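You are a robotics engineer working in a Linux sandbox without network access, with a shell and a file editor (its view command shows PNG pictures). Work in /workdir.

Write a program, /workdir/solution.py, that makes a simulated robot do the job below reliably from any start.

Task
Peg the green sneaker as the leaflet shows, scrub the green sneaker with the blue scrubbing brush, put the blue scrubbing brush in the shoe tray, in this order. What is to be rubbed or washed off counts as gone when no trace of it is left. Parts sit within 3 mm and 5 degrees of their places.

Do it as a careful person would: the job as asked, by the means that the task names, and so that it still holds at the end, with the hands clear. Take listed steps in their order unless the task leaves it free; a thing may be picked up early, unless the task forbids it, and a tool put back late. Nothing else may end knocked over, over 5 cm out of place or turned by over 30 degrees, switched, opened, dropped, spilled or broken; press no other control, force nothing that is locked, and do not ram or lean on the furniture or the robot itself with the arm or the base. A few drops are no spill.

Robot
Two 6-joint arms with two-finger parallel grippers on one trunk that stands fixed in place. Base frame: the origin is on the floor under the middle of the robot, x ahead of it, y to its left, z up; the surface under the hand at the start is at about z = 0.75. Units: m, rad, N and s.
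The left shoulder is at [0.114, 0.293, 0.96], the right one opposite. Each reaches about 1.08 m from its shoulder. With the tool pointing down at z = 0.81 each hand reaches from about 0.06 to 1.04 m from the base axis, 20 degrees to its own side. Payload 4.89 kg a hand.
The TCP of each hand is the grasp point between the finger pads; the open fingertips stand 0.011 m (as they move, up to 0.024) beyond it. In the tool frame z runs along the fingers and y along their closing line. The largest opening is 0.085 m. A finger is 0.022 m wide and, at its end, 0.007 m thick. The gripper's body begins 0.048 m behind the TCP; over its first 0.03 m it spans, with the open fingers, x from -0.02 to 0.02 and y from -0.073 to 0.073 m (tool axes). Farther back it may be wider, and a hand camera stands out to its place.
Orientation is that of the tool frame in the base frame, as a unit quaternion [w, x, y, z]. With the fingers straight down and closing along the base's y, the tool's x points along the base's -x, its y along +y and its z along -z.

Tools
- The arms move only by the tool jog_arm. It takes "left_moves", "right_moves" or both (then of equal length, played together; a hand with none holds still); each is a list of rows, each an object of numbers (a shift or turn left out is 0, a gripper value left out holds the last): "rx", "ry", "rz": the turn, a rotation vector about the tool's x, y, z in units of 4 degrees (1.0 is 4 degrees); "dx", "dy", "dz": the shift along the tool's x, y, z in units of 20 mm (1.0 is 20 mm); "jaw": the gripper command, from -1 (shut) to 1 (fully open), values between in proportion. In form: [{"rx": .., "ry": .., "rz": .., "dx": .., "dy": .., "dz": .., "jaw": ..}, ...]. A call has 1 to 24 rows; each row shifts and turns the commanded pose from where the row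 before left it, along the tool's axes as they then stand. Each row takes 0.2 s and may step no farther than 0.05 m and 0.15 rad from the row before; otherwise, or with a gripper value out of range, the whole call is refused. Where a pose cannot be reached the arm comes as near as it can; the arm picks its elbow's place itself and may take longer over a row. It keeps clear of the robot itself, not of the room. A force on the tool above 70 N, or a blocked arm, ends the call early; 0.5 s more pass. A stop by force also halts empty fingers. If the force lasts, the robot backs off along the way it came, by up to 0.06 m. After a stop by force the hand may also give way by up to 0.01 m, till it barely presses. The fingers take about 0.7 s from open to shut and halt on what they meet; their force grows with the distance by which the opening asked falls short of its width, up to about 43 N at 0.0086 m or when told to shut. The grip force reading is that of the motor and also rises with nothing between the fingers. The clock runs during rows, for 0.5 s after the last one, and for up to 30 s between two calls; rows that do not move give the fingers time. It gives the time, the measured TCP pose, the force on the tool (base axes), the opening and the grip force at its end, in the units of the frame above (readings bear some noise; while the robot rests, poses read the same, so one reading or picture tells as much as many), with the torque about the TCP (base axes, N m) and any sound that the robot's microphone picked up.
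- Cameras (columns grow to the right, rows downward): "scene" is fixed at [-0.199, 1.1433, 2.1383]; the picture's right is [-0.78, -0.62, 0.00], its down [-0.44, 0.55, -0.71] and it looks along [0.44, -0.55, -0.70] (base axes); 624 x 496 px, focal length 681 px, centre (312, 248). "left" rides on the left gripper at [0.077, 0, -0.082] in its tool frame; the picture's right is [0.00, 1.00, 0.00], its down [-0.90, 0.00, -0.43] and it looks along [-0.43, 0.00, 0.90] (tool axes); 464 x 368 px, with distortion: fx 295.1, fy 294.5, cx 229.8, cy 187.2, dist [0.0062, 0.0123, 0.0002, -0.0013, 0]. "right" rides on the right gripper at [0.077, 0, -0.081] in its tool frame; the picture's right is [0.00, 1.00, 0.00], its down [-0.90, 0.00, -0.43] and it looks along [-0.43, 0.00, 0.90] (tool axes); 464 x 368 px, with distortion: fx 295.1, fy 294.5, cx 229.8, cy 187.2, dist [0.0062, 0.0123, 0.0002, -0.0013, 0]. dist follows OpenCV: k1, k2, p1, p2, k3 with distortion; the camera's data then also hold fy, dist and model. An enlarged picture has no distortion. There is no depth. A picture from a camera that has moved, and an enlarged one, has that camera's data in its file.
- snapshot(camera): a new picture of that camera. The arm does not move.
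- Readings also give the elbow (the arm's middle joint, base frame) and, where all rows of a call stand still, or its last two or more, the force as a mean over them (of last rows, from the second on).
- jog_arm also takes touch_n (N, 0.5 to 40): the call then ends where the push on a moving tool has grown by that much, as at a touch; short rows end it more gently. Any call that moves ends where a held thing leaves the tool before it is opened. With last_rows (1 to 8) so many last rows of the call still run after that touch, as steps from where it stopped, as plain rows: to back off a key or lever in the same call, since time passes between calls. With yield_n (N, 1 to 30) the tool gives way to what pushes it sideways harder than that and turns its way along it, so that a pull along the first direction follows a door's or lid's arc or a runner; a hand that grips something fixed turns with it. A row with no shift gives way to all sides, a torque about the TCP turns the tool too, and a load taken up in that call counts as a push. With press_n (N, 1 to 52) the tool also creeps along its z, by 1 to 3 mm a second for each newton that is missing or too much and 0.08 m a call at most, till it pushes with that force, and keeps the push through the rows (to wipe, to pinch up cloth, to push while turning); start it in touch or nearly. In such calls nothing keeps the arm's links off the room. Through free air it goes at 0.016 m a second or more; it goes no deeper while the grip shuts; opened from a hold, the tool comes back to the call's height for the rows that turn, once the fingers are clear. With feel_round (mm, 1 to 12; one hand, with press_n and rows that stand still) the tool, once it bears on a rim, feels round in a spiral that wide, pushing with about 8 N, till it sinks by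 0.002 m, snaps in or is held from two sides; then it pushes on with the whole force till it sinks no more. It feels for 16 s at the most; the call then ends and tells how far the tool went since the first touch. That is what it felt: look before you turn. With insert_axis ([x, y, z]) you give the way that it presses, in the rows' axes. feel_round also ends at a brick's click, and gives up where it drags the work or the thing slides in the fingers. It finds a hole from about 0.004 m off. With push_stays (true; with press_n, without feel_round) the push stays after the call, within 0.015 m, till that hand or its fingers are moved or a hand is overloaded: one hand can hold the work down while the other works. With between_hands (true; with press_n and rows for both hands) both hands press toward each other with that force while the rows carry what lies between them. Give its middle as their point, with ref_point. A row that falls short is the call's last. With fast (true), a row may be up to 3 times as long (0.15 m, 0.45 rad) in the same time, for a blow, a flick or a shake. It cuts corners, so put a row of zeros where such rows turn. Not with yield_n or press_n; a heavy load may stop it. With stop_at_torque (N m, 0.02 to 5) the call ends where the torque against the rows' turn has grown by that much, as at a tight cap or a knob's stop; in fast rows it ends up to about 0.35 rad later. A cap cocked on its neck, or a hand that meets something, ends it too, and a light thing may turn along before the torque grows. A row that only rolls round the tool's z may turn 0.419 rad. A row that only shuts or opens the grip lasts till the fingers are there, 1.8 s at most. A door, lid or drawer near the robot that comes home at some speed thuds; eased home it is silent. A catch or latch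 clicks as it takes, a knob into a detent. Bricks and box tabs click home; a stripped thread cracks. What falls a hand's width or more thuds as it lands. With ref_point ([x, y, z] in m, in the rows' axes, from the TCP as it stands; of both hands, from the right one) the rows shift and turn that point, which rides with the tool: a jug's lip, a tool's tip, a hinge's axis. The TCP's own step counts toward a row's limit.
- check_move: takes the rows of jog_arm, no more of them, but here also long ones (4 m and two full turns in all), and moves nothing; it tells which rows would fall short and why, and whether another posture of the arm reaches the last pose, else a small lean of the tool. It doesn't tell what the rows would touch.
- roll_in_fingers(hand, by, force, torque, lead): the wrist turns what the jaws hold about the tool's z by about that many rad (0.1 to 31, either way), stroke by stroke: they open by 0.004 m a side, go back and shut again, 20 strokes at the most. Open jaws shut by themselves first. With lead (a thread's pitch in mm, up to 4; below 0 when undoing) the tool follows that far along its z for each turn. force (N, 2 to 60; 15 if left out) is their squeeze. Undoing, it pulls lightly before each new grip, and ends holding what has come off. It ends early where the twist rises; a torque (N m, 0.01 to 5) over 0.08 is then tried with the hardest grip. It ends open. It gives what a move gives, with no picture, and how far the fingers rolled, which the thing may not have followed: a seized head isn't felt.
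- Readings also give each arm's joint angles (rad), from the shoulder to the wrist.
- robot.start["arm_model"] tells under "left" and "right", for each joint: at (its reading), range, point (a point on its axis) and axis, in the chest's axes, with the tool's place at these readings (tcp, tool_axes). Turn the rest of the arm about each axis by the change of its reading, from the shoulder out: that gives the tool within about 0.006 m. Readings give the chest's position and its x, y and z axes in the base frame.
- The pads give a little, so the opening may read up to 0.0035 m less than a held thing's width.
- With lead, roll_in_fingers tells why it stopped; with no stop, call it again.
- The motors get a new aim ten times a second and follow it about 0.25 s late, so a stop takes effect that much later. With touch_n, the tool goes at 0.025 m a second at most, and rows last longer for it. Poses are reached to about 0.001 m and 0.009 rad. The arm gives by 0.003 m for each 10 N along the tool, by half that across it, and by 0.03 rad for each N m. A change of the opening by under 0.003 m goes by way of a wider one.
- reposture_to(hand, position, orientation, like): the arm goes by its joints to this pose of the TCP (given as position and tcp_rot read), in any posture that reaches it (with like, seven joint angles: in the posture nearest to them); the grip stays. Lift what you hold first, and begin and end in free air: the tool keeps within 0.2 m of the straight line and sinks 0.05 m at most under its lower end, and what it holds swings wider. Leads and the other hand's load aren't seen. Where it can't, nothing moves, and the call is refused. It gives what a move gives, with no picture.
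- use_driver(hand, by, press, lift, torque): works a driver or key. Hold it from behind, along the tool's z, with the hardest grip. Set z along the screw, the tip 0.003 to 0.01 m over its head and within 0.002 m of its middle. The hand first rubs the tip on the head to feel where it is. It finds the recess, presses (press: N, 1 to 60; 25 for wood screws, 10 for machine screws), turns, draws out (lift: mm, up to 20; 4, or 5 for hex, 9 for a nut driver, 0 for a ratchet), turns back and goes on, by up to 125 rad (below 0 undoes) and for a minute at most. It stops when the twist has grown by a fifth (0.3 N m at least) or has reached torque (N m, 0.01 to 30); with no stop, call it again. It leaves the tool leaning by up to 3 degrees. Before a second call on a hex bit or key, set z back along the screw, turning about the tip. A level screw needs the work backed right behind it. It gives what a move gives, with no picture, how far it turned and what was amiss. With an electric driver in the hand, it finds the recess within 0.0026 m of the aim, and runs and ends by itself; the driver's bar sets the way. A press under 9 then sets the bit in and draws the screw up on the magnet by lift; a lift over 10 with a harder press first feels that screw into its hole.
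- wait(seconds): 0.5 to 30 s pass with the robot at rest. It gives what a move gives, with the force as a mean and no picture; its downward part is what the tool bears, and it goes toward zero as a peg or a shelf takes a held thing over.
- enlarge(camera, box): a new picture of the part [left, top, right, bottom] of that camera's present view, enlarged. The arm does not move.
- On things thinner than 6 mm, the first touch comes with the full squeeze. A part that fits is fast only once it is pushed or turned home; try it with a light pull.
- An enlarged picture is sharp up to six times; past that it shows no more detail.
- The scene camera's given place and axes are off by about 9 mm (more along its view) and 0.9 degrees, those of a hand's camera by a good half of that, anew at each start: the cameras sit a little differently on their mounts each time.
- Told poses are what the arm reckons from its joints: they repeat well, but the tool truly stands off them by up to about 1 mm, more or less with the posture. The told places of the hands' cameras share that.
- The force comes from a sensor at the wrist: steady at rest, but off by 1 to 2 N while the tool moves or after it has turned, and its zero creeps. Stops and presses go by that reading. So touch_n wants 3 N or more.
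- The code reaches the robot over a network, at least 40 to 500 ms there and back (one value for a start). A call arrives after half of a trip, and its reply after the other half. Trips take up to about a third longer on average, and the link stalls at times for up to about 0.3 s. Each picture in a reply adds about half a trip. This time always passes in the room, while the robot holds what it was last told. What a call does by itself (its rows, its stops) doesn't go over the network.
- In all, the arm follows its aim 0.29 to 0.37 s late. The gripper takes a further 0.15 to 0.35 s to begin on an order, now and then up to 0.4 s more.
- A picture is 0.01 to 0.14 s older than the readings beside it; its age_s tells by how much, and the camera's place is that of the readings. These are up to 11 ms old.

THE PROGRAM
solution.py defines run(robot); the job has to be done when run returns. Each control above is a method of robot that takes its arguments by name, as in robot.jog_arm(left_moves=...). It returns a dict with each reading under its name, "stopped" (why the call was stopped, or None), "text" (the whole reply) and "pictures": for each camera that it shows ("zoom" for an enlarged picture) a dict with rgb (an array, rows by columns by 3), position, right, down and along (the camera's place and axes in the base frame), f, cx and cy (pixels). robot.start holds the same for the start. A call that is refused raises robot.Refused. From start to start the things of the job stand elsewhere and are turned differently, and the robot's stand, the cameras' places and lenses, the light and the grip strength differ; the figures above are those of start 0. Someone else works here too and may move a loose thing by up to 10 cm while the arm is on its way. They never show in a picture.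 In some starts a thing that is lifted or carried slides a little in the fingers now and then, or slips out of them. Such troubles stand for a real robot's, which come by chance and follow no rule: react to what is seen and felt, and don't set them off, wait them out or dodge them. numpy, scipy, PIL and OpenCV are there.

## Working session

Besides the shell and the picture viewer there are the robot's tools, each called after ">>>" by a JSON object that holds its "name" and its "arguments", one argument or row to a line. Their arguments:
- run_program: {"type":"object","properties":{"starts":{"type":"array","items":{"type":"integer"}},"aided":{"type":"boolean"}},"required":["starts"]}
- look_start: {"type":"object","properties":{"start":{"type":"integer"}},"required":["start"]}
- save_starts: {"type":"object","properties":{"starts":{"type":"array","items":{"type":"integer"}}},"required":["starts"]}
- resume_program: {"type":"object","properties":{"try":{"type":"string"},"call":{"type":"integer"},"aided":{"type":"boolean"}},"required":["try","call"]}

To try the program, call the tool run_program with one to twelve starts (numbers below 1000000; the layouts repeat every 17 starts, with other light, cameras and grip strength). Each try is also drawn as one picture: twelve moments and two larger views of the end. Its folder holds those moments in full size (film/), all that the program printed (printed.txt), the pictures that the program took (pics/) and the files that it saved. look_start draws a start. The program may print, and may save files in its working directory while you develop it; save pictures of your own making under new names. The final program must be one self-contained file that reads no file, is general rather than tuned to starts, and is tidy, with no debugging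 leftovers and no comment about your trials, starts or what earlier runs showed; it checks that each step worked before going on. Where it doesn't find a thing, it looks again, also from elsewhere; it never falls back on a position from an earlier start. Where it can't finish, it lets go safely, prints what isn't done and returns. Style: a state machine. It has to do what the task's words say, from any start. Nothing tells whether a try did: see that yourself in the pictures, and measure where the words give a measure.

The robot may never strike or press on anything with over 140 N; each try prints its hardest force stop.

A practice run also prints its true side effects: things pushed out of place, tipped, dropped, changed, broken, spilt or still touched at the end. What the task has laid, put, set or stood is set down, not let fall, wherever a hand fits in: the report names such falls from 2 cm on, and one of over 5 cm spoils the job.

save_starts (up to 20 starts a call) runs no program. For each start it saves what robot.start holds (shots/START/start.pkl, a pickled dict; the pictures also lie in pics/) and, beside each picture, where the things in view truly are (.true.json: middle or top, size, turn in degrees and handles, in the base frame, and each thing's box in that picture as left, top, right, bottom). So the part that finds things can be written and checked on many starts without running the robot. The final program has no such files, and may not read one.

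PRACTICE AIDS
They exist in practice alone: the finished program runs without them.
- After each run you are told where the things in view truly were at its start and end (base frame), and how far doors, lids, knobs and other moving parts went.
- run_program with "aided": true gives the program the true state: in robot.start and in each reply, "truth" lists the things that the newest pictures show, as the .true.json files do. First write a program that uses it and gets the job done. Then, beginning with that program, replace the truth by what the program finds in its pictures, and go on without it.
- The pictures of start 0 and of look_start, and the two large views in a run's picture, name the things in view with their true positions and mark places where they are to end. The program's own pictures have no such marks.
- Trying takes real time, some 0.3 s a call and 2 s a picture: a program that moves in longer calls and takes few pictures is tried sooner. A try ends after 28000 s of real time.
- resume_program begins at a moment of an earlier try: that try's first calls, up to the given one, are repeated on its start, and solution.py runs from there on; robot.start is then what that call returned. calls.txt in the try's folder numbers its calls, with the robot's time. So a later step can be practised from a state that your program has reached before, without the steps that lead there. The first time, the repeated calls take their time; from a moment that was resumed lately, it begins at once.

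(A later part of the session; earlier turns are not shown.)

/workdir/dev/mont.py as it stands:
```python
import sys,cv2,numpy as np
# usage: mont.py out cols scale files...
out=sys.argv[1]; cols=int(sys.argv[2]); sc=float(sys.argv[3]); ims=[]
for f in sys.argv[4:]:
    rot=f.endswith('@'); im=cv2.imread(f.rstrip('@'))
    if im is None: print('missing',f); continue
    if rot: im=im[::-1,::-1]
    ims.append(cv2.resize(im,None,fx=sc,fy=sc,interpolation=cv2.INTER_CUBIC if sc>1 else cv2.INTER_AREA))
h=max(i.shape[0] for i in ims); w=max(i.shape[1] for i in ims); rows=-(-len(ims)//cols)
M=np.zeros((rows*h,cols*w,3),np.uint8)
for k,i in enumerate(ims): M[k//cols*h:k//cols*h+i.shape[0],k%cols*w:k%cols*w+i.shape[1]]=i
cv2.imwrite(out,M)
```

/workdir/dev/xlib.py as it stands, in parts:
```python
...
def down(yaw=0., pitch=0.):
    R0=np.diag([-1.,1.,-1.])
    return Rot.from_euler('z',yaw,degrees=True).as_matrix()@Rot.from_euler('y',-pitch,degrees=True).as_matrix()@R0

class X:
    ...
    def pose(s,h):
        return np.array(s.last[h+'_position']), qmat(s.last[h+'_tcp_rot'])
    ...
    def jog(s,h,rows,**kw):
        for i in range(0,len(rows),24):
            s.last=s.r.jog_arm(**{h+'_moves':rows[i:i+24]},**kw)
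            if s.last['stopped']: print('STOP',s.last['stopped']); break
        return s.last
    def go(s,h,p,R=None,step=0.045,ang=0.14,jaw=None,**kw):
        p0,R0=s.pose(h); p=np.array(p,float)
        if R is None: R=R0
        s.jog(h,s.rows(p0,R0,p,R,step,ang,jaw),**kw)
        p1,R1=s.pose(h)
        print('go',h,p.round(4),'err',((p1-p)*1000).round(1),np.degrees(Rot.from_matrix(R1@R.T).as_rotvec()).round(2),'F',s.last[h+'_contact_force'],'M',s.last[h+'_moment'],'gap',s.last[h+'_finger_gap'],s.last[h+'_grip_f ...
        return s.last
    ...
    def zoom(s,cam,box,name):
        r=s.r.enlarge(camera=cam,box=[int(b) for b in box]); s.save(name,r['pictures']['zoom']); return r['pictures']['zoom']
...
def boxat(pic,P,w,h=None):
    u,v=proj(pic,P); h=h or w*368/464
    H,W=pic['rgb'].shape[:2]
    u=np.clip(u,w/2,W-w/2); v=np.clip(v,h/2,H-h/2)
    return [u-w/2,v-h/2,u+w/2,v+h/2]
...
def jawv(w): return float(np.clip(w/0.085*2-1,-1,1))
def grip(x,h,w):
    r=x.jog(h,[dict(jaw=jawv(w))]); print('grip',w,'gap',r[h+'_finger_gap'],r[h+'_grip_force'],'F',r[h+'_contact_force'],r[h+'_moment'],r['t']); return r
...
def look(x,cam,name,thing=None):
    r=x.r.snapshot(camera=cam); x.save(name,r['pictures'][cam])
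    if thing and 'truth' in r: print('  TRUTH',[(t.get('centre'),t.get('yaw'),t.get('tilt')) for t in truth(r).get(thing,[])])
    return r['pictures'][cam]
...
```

>>> {"name": "resume_program", "arguments": {
  "try": "runs/006_start0",
  "call": 53,
  "aided": true
}}

```text
start 0: the program ran to its end; ended at 153 s after 64 calls; force stops 0; side effects: none; picture: runs/009_start0/film.png
truly, at the start (base frame, m): scrubbing cradle middle [0.615, 0.115, 0.779], turned -90.0 degrees; rest bar middle [0.789, 0.208, 0.763], turned 5.0 degrees; rest bar middle [0.842, 0.213, 0.763], turned 5.0 degrees; holding peg middle [0.888, 0.283, 0.802], turned -85.0 degrees; holding peg middle [0.894, 0.218, 0.802], turned -85.0 degrees; holding peg middle [0.9, 0.153, 0.802], turned -85.0 degrees; green sneaker middle [0.66, 0.446, 0.804], turned 0.0 degrees; blue scrubbing brush middle [0.575, -0.393, 0.765], turned -106.0 degrees; new stud middle [0.578, 0.623, 0.776], turned -90.0 degrees; shoe tray middle [0.66, 0.445, 0.756], turned -90.0 degrees; new stud middle [0.632, 0.623, 0.776], turned -90.0 degrees; worn stud middle [0.593, 0.813, 0.91], turned -90.0 degrees; new stud middle [0.578, 0.677, 0.776], turned -90.0 degrees
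truly, at the end (base frame, m): scrubbing cradle middle [0.615, 0.115, 0.779], turned -90.0 degrees; rest bar middle [0.615, 0.064, 0.763], turned 90.0 degrees; rest bar middle [0.615, 0.215, 0.763], turned 90.0 degrees; holding peg middle [0.56, -0.049, 0.8], turned -87.0 degrees; holding peg middle [0.66, 0.111, 0.801], turned 134.0 degrees; holding peg middle [0.592, 0.278, 0.8], turned -115.0 degrees; green sneaker middle [0.613, 0.116, 0.822], turned -89.0 degrees; blue scrubbing brush middle [0.575, -0.393, 0.765], turned -106.0 degrees; shoe tray top [0.659, 0.447, 0.754], turned -90.0 degrees; black-bristled shoe brush middle [0.781, 0.02, 0.768], turned -108.0 degrees; soap pump middle [0.699, -0.498, 0.912], slid to -0.0 (shut 0.0, open 0.01); pump top middle [0.698, -0.494, 0.823], turned -90.0 degrees; peg board middle [0.843, 0.213, 0.763], turned -85.0 degrees; right red sneaker middle [0.735, -0.246, 0.801], turned -41.0 degrees; brass wire brush middle [0.772, -0.151, 0.76], turned -83.0 degrees; soap pump bottle middle [0.698, -0.494, 0.813], turned -90.0 degrees
truly, parts that move: soap pump slides from 0 (shut) to 10 (open) mm: -0 at the start, -0 to -0 on the way, -0 at the end
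0.8162 0.8391 ([0.659, 0.45, 0.881], 0.0, 90, [0.814, 0.948]) ([0.615, 0.117, 0.883], -89.0, 91, [0.815, 0.951]) ([0.614, 0.114, 0.821], -90.0, 90, [0.755, 0.888]) ([0.613, 0.115, 0.822], -90.0, 89, [0.752, 0.891])
0 0.0221 [0.1, 0.2, -0.8] [ 0.5593 -0.05    0.8614] [1.9, 1.7, 0.2]
1 0.0221 [-2.6, -1.3, -0.7] [0.6595 0.1101 0.8603] [-0.5, 0.2, -1.0]
2 0.0221 [-1.9, -0.4, -1.2] [0.5923 0.2792 0.8456] [1.7, -3.1, -0.4]
go left [0.6   0.115 1.03 ] err [-0.7  0.  -0.3] [ 0.24 -0.02  0.09] F [-1.9, -0.9, 0.1] M [0.06, -0.31, -0.05] gap 0.0325 0.0 t 152.8 []
```

```bash
cd /workdir/runs/009*; pwd; tail -1 calls.txt; python3 ../../dev/mont.py ../../pics/a.png 4 0.9 p??.png
```

```text
/workdir/runs/009_start0
117 153.2 s enlarge
```

View /workdir/pics/a.png

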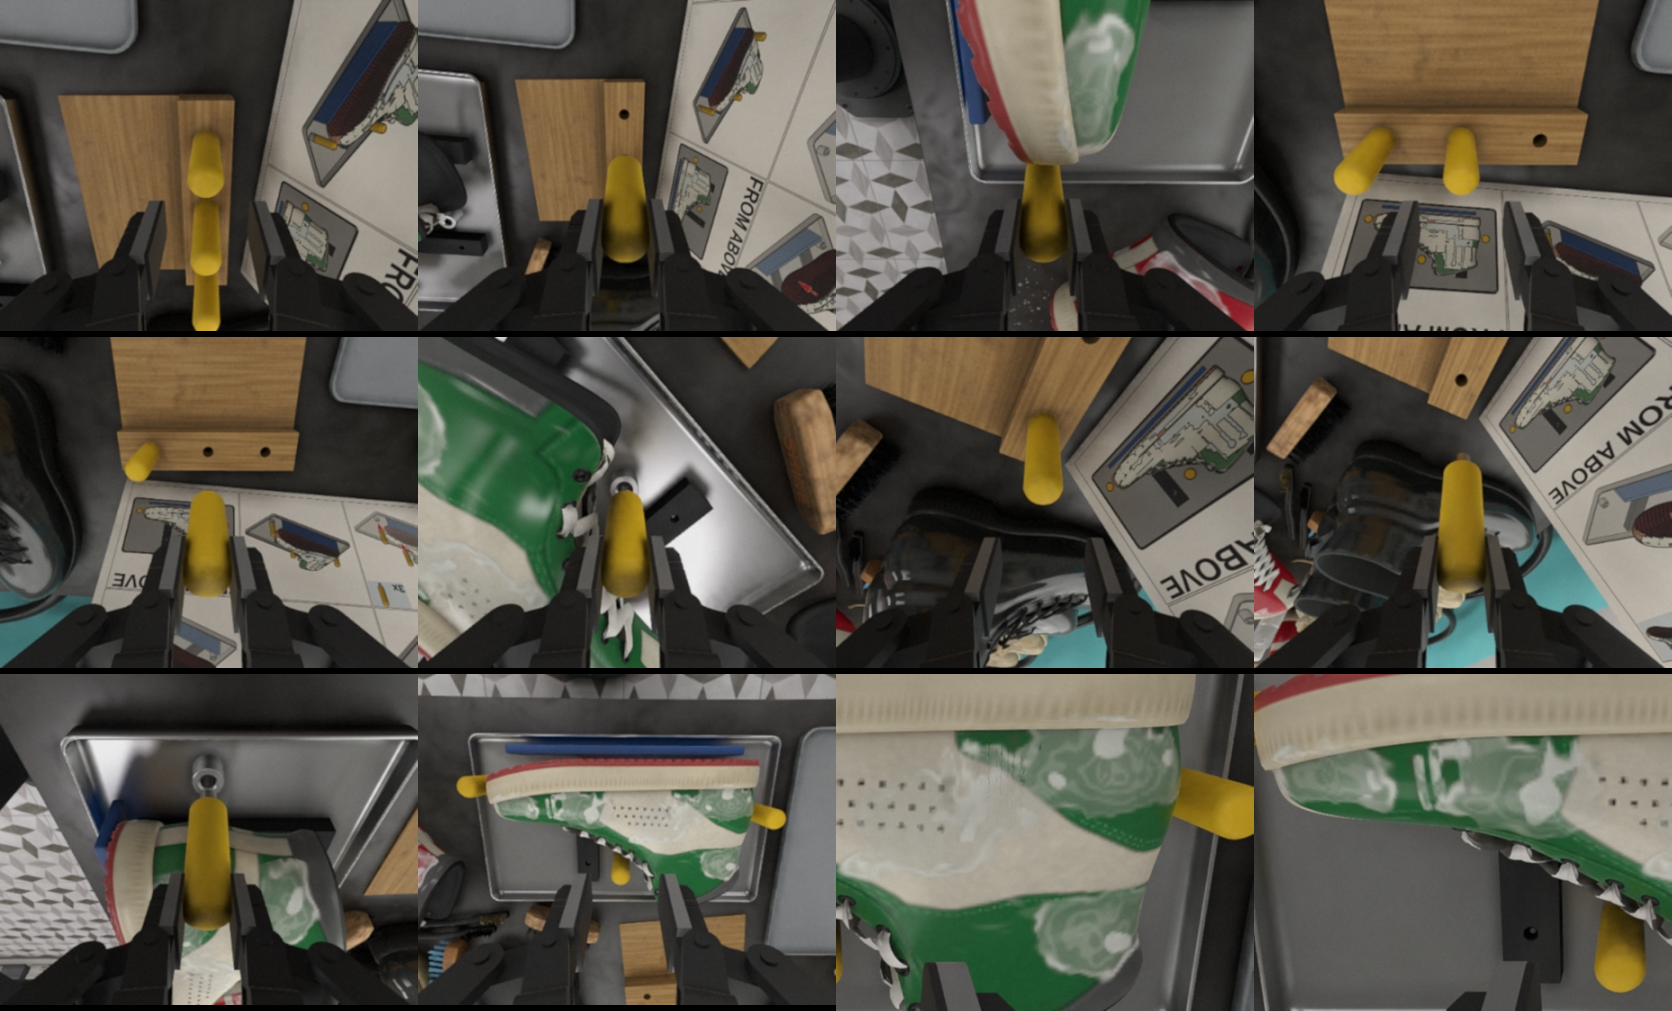

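```bash
cd /workdir; cat >> dev/xlib.py <<'EOF'
def rx(a): return Rot.from_euler('x',a,degrees=True).as_matrix()
def ry(a): return Rot.from_euler('y',a,degrees=True).as_matrix()
def rz(a): return Rot.from_euler('z',a,degrees=True).as_matrix()
EOF
cat > dev/e1.py <<'EOF'
def run(robot):
    x=X(robot); B='blue scrubbing brush'
    a=np.radians(-106); e=np.array([np.cos(a),np.sin(a),0]); o=np.array([0.575,-0.393,0]); s0=0.02
    c=o+s0*e; R=down(74); h='right'
    x.go(h,c+[0,0,0.9],R,jaw=jawv(0.045)); x.go(h,c+[0,0,0.81],R); look(x,h,'q0'); x.go(h,c+[0,0,0.765],R,step=0.005,touch_n=3); z0=x.pose(h)[0][2]
    x.go(h,c+[0,0,z0+0.003],R); grip(x,h,0); x.go(h,c+[0,0,0.85],R,step=0.02); look(x,h,'q1',B); zg=z0+0.003
    x.go(h,c+[0,0,1.0],R); x.go(h,[0.53,-0.35,1.04],down(0)); RR=rx(110)@down(0); P=np.array([0.53,-0.33,1.04]); x.go(h,P,RR)
    RL=rx(-70)@down(0)
    back=P+RR@np.array([-(s0+0.078),0,zg-0.75])
    h='left'; x.go(h,[0.6,0.0,1.1],down(0),jaw=jawv(0.07))
    x.go(h,back-0.13*RL[:,2],RL); look(x,h,'q2',B); look(x,'scene','q3')
    x.go(h,back-0.05*RL[:,2],RL); x.go(h,back-0.012*RL[:,2],RL,step=0.01,touch_n=4); look(x,h,'q4'); grip(x,h,0); print(x.last['right_contact_force'])
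    grip(x,'right',0.05); x.go('right',P-0.07*RR[:,2],RR); look(x,'right','q5',B); look(x,h,'q6')
    x.go(h,[0.6,-0.05,1.03],down(0)); x.go('right',[0.5,-0.35,1.08],down(0));
    x.go(h,[0.58,0.21,0.95],down(0)); look(x,h,'q7',B)
EOF
cat dev/xlib.py dev/e1.py > solution.py
```

```text
(no output)
```

>>> {"name": "resume_program", "arguments": {
  "try": "runs/009_start0",
  "call": 117,
  "aided": true
}}

```text
start 0: the program ran to its end; ended at 194 s after 27 calls; force stops 0; side effects: scrub brush is still touched; picture: runs/010_start0/film.png
truly, at the start (base frame, m): scrubbing cradle middle [0.615, 0.115, 0.779], turned -90.0 degrees; rest bar middle [0.789, 0.208, 0.763], turned 5.0 degrees; rest bar middle [0.842, 0.213, 0.763], turned 5.0 degrees; holding peg middle [0.888, 0.283, 0.802], turned -85.0 degrees; holding peg middle [0.894, 0.218, 0.802], turned -85.0 degrees; holding peg middle [0.9, 0.153, 0.802], turned -85.0 degrees; green sneaker middle [0.66, 0.446, 0.804], turned 0.0 degrees; blue scrubbing brush middle [0.575, -0.393, 0.765], turned -106.0 degrees; new stud middle [0.578, 0.623, 0.776], turned -90.0 degrees; shoe tray middle [0.66, 0.445, 0.756], turned -90.0 degrees; new stud middle [0.632, 0.623, 0.776], turned -90.0 degrees; worn stud middle [0.593, 0.813, 0.91], turned -90.0 degrees; new stud middle [0.578, 0.677, 0.776], turned -90.0 degrees
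truly, at the end (base frame, m): scrubbing cradle middle [0.615, 0.115, 0.779], turned -90.0 degrees; rest bar middle [0.615, 0.064, 0.763], turned 90.0 degrees; rest bar middle [0.615, 0.215, 0.763], turned 90.0 degrees; holding peg middle [0.56, -0.049, 0.8], turned -87.0 degrees; holding peg middle [0.66, 0.111, 0.801], turned 134.0 degrees; holding peg middle [0.592, 0.278, 0.8], turned -115.0 degrees; green sneaker middle [0.613, 0.116, 0.822], turned -89.0 degrees; blue scrubbing brush middle [0.501, 0.209, 0.923], turned -180.0 degrees; shoe tray top [0.659, 0.447, 0.754], turned -90.0 degrees; soap pump middle [0.699, -0.498, 0.912], slid to -0.0 (shut 0.0, open 0.01); shoe tray middle [0.659, 0.447, 0.756], turned -90.0 degrees; pump top middle [0.698, -0.494, 0.823], turned -90.0 degrees; black-bristled shoe brush middle [0.781, 0.02, 0.768], turned -108.0 degrees; peg board middle [0.843, 0.213, 0.763], turned -85.0 degrees; right red sneaker middle [0.735, -0.246, 0.801], turned -41.0 degrees; soap pump bottle middle [0.698, -0.494, 0.813], turned -90.0 degrees
truly, parts that move: soap pump slides from 0 (shut) to 10 (open) mm: -0 at the start, -0 to -0 on the way, -0 at the end; white cleaner spray button slides from 0 (shut) to 4 (open) mm: -0 at the start, -0 to -0 on the way, -0 at the end
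the force on the tool changed by as much as was asked; the commanded pose now lies on the row's line, as far along as the tool got
go right [ 0.5695 -0.4122  0.765 ] err [-0.4 -0.3  7. ] [ 0.    0.   -0.42] F [0.2, 0.1, -0.1] M [0.01, -0.03, 0.02] gap 0.0451 0.2 t 160.2 []
go right [ 0.5695 -0.4122  0.775 ] err [0.3 0.3 0.1] [0.   0.   0.15] F [-0.3, -0.3, -0.6] M [0.06, -0.01, 0.0] gap 0.0451 0.0 t 161.1 []
grip 0 gap 0.0221 43.2 F [-0.2, 0.0, -0.3] [0.0, -0.03, -0.02] 162.7
go right [ 0.5695 -0.4122  0.85  ] err [-0.6  0.1 -0.2] [0.02 0.16 0.15] F [0.2, -0.1, -1.4] M [0.0, 0.05, -0.01] gap 0.0221 42.6 t 164.2 []
  TRUTH [([0.574, -0.393, 0.84], -107.0, 0)]
go right [ 0.5695 -0.4122  1.    ] err [-0.3 -1.1 -0.7] [ 0.32 -0.05 -0.42] F [-0.2, 0.1, -0.8] M [-0.03, -0.02, -0.02] gap 0.0221 43.1 t 165.9 []
go right [ 0.53 -0.35  1.04] err [-1.  -0.1  1.1] [-0.23 -0.11  0.57] F [0.9, -2.3, 0.3] M [0.53, 0.14, -0.08] gap 0.0221 42.7 t 168.6 []
go right [ 0.53 -0.33  1.04] err [ 0.9 -0.2  0. ] [-0.05  0.31 -0.36] F [-0.2, -1.1, 1.3] M [-0.11, -0.03, -0.14] gap 0.0221 42.9 t 172.1 []
go left [0.6 0.  1.1] err [ 0.1 -0.6 -0.6] [0.23 0.   0.11] F [-1.9, -1.6, 0.1] M [0.15, -0.31, -0.01] gap 0.0703 0.0 t 173.4 []
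go left [ 0.628  -0.1843  1.093 ] err [-0.3  0.   1.9] [ 0.11 -0.13 -0.19] F [-1.6, -0.1, 1.4] M [0.14, -0.09, 0.23] gap 0.0703 0.1 t 176.0 []
  TRUTH [([0.55, -0.321, 1.043], -180.0, 110)]
go left [ 0.628  -0.2595  1.0657] err [-0.1  0.1 -0.7] [-0.46  0.19 -0.13] F [-1.2, 0.4, 1.2] M [0.1, -0.07, 0.18] gap 0.0703 0.0 t 177.4 []
go left [ 0.628  -0.2952  1.0527] err [ 0.5  0.  -0.1] [ 0.2   0.09 -0.07] F [-0.3, 0.0, 0.3] M [0.05, -0.02, 0.03] gap 0.0703 0.0 t 179.7 []
grip 0 gap 0.0468 42.6 F [0.1, 0.2, -0.1] [-0.49, 0.11, 0.26] 182.0
[0.4, -1.3, 3.7]
grip 0.05 gap 0.0504 0.0 F [0.4, -1.5, 1.6] [-0.1, -0.05, -0.06] 183.9
go right [ 0.53   -0.3958  1.0161] err [-0.1  0.1 -0.5] [-0.21  0.38  0.15] F [0.1, -0.4, 1.6] M [-0.04, -0.04, -0.08] gap 0.0504 0.0 t 185.1 []
  TRUTH [([0.55, -0.321, 1.044], 180.0, 110)]
go left [ 0.6  -0.05  1.03] err [-1.6  0.1 -0.5] [-0.34 -0.23 -0.23] F [-0.8, -2.3, -1.0] M [0.31, -0.16, -0.04] gap 0.0468 42.5 t 187.9 []
go right [ 0.5  -0.35  1.08] err [-0.4 -0.3  0.4] [ 0.11 -0.23  0.  ] F [1.0, -2.2, 0.4] M [0.51, 0.12, -0.09] gap 0.0504 0.1 t 191.4 []
go left [0.58 0.21 0.95] err [-1.5  0.6  0.9] [0.11 0.23 0.34] F [-0.9, -2.0, -0.5] M [0.25, -0.18, -0.02] gap 0.0468 42.2 t 193.5 []
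  TRUTH [([0.501, 0.209, 0.923], -180.0, 179)]
```

```bash
cd /workdir/runs/010*; pwd; tail -1 calls.txt; head -c 1600 printed.txt; python3 ../../dev/mont.py ../../pics/a.png 4 0.75 q?.png
```

```text
/workdir/runs/010_start0
144 193.6 s snapshot
go right [ 0.5695 -0.4122  0.9   ] err [0.1 0.  0.3] [ 0.05 -0.25  0.15] F [-1.0, 1.7, -1.3] M [-0.44, -0.17, 0.08] gap 0.0451 0.0 t 156.0 []
go right [ 0.5695 -0.4122  0.81  ] err [-0.3 -0.2  0.2] [-0.21  0.27  0.15] F [-0.9, 2.1, -1.0] M [-0.5, -0.14, 0.08] gap 0.0451 0.2 t 157.3 []
STOP stopped in row 10 (right hand): the force on the tool changed by as much as was asked; the commanded pose now lies on the row's line, as far along as the tool got
go right [ 0.5695 -0.4122  0.765 ] err [-0.4 -0.3  7. ] [ 0.    0.   -0.42] F [0.2, 0.1, -0.1] M [0.01, -0.03, 0.02] gap 0.0451 0.2 t 160.2 []
go right [ 0.5695 -0.4122  0.775 ] err [0.3 0.3 0.1] [0.   0.   0.15] F [-0.3, -0.3, -0.6] M [0.06, -0.01, 0.0] gap 0.0451 0.0 t 161.1 []
grip 0 gap 0.0221 43.2 F [-0.2, 0.0, -0.3] [0.0, -0.03, -0.02] 162.7
go right [ 0.5695 -0.4122  0.85  ] err [-0.6  0.1 -0.2] [0.02 0.16 0.15] F [0.2, -0.1, -1.4] M [0.0, 0.05, -0.01] gap 0.0221 42.6 t 164.2 []
  TRUTH [([0.574, -0.393, 0.84], -107.0, 0)]
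go right [ 0.5695 -0.4122  1.    ] err [-0.3 -1.1 -0.7] [ 0.32 -0.05 -0.42] F [-0.2, 0.1, -0.8] M [-0.03, -0.02, -0.02] gap 0.0221 43.1 t 165.9 []
go right [ 0.53 -0.35  1.04] err [-1.  -0.1  1.1] [-0.23 -0.11  0.57] F [0.9, -2.3, 0.3] M [0.53, 0.14, -0.08] gap 0.0221 42.7 t 168.6 []
go right [ 0.53 -0.33  1.04] err [ 0.9 -0.2  0. ] [-0.05  0.31 -0.36] F [-0.2, -1.1, 1.3] M [-0.11, -0.03, -0.14] gap 0.0221 42.9 t 172.1 []
go left [0.6 0.  1.1] err [ 0.1 -0.6 -0.6] [0.23 0.   0.11] F [-1.9, -1.6, 0.1] M [0.15, -0.31, -0.01] gap 0.0703 0.0 t 173.4 []
go left [ 0.628  -0.1843  1.093 ] err [-0.3  0.   1.9] 
```

View /workdir/pics/a.png

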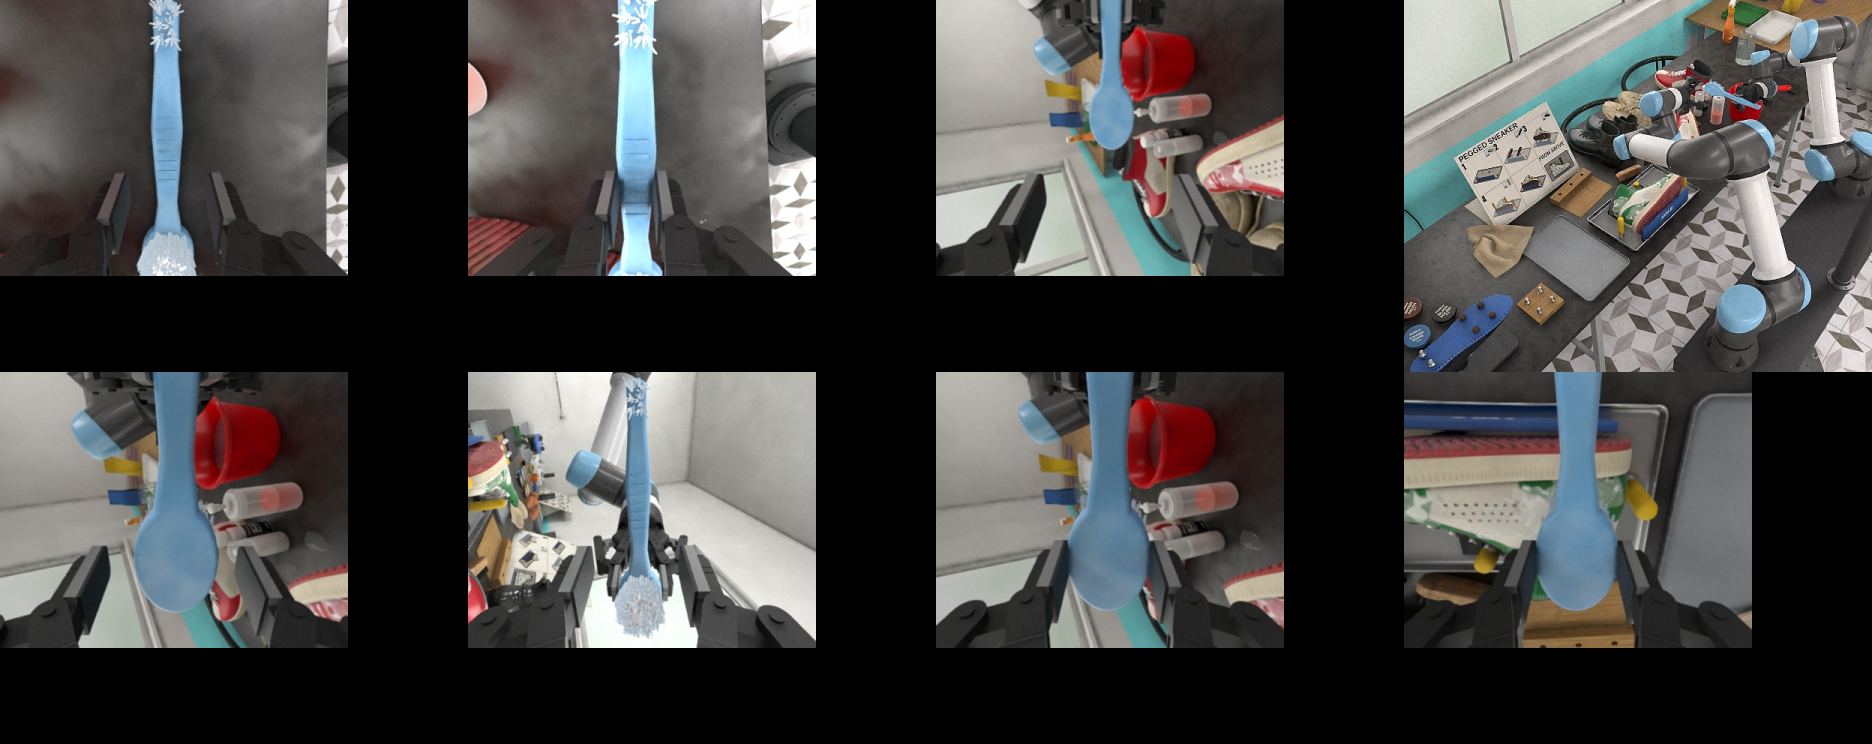

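```bash
cd /workdir; cat > dev/e1.py <<'EOF'
def run(robot):
    import io,contextlib
    x=X(robot); h='left'; B='blue scrubbing brush'
    def W(sx,sy,z): return np.array([0.613+sy,0.116-sx,z])
    def see(name,sx):
        with contextlib.redirect_stdout(io.StringIO()):
            p=x.pose(h)[0]; x.go(h,p+[0,0,0.04],down(0)); x.go(h,W(sx+110e-3,0,1.02),down(0,-15)); r=robot.snapshot(camera=h); x.zoom(h,boxat(r['pictures'][h],W(sx,0,0.85),170,150),name)
        print([(t['name'][:9],t['centre'],t['yaw'],t['tilt']) for t in r['truth'] if t['name'] in(B,'green sneaker')])
    see('w0',-0.09)
    k=1
    for sx,sy,F,n in [(-0.105,0.028,5,1),(-0.105,0.028,5,2),(-0.105,0.028,5,4),(-0.10,-0.035,10,2),(-0.10,-0.035,10,4)]:
        with contextlib.redirect_stdout(io.StringIO()):
            x.go(h,W(sx,sy,0.92),down(0)); x.go(h,W(sx,sy,0.88),down(0),step=0.005,touch_n=3); z=x.pose(h)[0][2]
        rows=[{}]*3+([dict(dx=0.75)]+[dict(dx=-0.75)]*2+[dict(dx=0.75)])*n
        r=x.jog(h,rows,press_n=F); print(z,r['left_position'],r['left_contact_force'],r['left_moment'],r['t'],r['text'][r['text'].find('right_elbow')+40:][:300])
        see('w%d'%k,-0.09); k+=1
EOF
cat dev/xlib.py dev/e1.py > solution.py
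```

```text
(no output)
```

>>> {"name": "resume_program", "arguments": {
  "try": "runs/010_start0",
  "call": 144,
  "aided": true
}}

```text
start 0: the program ran to its end; ended at 245 s after 39 calls; force stops 0; side effects: scrub brush is still touched; picture: runs/011_start0/film.png
truly, at the start (base frame, m): scrubbing cradle middle [0.615, 0.115, 0.779], turned -90.0 degrees; rest bar middle [0.789, 0.208, 0.763], turned 5.0 degrees; rest bar middle [0.842, 0.213, 0.763], turned 5.0 degrees; holding peg middle [0.888, 0.283, 0.802], turned -85.0 degrees; holding peg middle [0.894, 0.218, 0.802], turned -85.0 degrees; holding peg middle [0.9, 0.153, 0.802], turned -85.0 degrees; green sneaker middle [0.66, 0.446, 0.804], turned 0.0 degrees; blue scrubbing brush middle [0.575, -0.393, 0.765], turned -106.0 degrees; new stud middle [0.578, 0.623, 0.776], turned -90.0 degrees; shoe tray middle [0.66, 0.445, 0.756], turned -90.0 degrees; new stud middle [0.632, 0.623, 0.776], turned -90.0 degrees; worn stud middle [0.593, 0.813, 0.91], turned -90.0 degrees; new stud middle [0.578, 0.677, 0.776], turned -90.0 degrees
truly, at the end (base frame, m): scrubbing cradle middle [0.615, 0.115, 0.779], turned -90.0 degrees; rest bar middle [0.615, 0.064, 0.763], turned 90.0 degrees; rest bar middle [0.615, 0.215, 0.763], turned 90.0 degrees; holding peg middle [0.56, -0.049, 0.8], turned -87.0 degrees; holding peg middle [0.66, 0.111, 0.801], turned 134.0 degrees; holding peg middle [0.592, 0.278, 0.8], turned -115.0 degrees; green sneaker middle [0.613, 0.116, 0.822], turned -90.0 degrees; blue scrubbing brush middle [0.532, 0.096, 1.016], turned 179.0 degrees; shoe tray top [0.659, 0.447, 0.754], turned -90.0 degrees; soap pump middle [0.699, -0.498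, 0.912], slid to -0.0 (shut 0.0, open 0.01); black-bristled shoe brush middle [0.781, 0.02, 0.768], turned -108.0 degrees; pump top middle [0.698, -0.494, 0.823], turned -90.0 degrees; right red sneaker middle [0.735, -0.246, 0.801], turned -41.0 degrees; soap pump bottle middle [0.698, -0.494, 0.813], turned -90.0 degrees; brass wire brush middle [0.772, -0.151, 0.76], turned -83.0 degrees; peg board middle [0.843, 0.213, 0.763], turned -85.0 degrees
truly, parts that move: soap pump slides from 0 (shut) to 10 (open) mm: -0 at the start, -0 to -0 on the way, -0 at the end; white cleaner spray button slides from 0 (shut) to 4 (open) mm: -0 at the start, -0 to -0 on the way, -0 at the end
[('green sne', [0.613, 0.116, 0.822], -89.0, 89), ('blue scru', [0.53, 0.096, 1.014], 180.0, 165)]
0.8983 [0.6421, 0.2213, 0.8972] [1.3, 1.3, 4.3] [-0.06, -0.08, 0.05] 201.9 eft joints allow a turn about the tool's z of: [3.142, -2.793]
chest position: [-0.0, 0.0001, 0.96]
chest axes: [[1.0, 0.0, 0.0002], [0.0, 1.0, 0.0], [-0.0002, 0.0, 1.0]]
[('green sne', [0.613, 0.116, 0.822], -90.0, 89), ('blue scru', [0.529, 0.094, 1.008], 180.0, 168)]
0.8973 [0.6419, 0.2209, 0.8971] [1.0, 1.1, 4.4] [-0.12, -0.08, 0.03] 211.2 eft joints allow a turn about the tool's z of: [3.142, -2.793]
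chest position: [-0.0, 0.0001, 0.96]
chest axes: [[1.0, 0.0, 0.0001], [0.0, 1.0, 0.0], [-0.0001, 0.0, 1.0]]
[('green sne', [0.613, 0.116, 0.822], -90.0, 89), ('blue scru', [0.53, 0.095, 1.009], 180.0, 168)]
0.8974 [0.6421, 0.2211, 0.8973] [1.3, 0.8, 5.4] [-0.09, -0.02, 0.02] 222.2 eft joints allow a turn about the tool's z of: [3.142, -2.793]
chest position: [-0.0, 0.0001, 0.96]
chest axes: [[1.0, 0.0, 0.0002], [0.0, 1.0, 0.0], [-0.0002, 0.0, 1.0]]
[('green sne', [0.613, 0.116, 0.822], -90.0, 89), ('blue scru', [0.529, 0.095, 1.008], 180.0, 168)]
0.8986 [0.5803, 0.2162, 0.8964] [2.6, 1.0, 7.5] [-0.26, -0.2, 0.05] 231.4 eft joints allow a turn about the tool's z of: [3.142, -2.793]
chest position: [0.0001, 0.0001, 0.96]
chest axes: [[1.0, 0.0, 0.0001], [0.0, 1.0, 0.0], [-0.0001, 0.0, 1.0]]
[('green sne', [0.613, 0.116, 0.822], -90.0, 89), ('blue scru', [0.532, 0.095, 1.016], 180.0, 163)]
0.8967 [0.58, 0.2154, 0.8961] [3.4, 1.5, 7.7] [-0.19, -0.15, 0.06] 242.2 eft joints allow a turn about the tool's z of: [3.142, -2.793]
chest position: [0.0001, 0.0001, 0.96]
chest axes: [[1.0, 0.0, 0.0001], [0.0, 1.0, 0.0], [-0.0001, 0.0, 1.0]]
[('green sne', [0.613, 0.116, 0.822], -90.0, 89), ('blue scru', [0.532, 0.096, 1.017], 179.0, 163)]
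```

```bash
cd /workdir/runs/011*; pwd; tail -1 calls.txt; python3 ../../dev/mont.py ../../pics/a.png 3 1 w?.png
```

```text
/workdir/runs/011_start0
183 245.0 s enlarge
```

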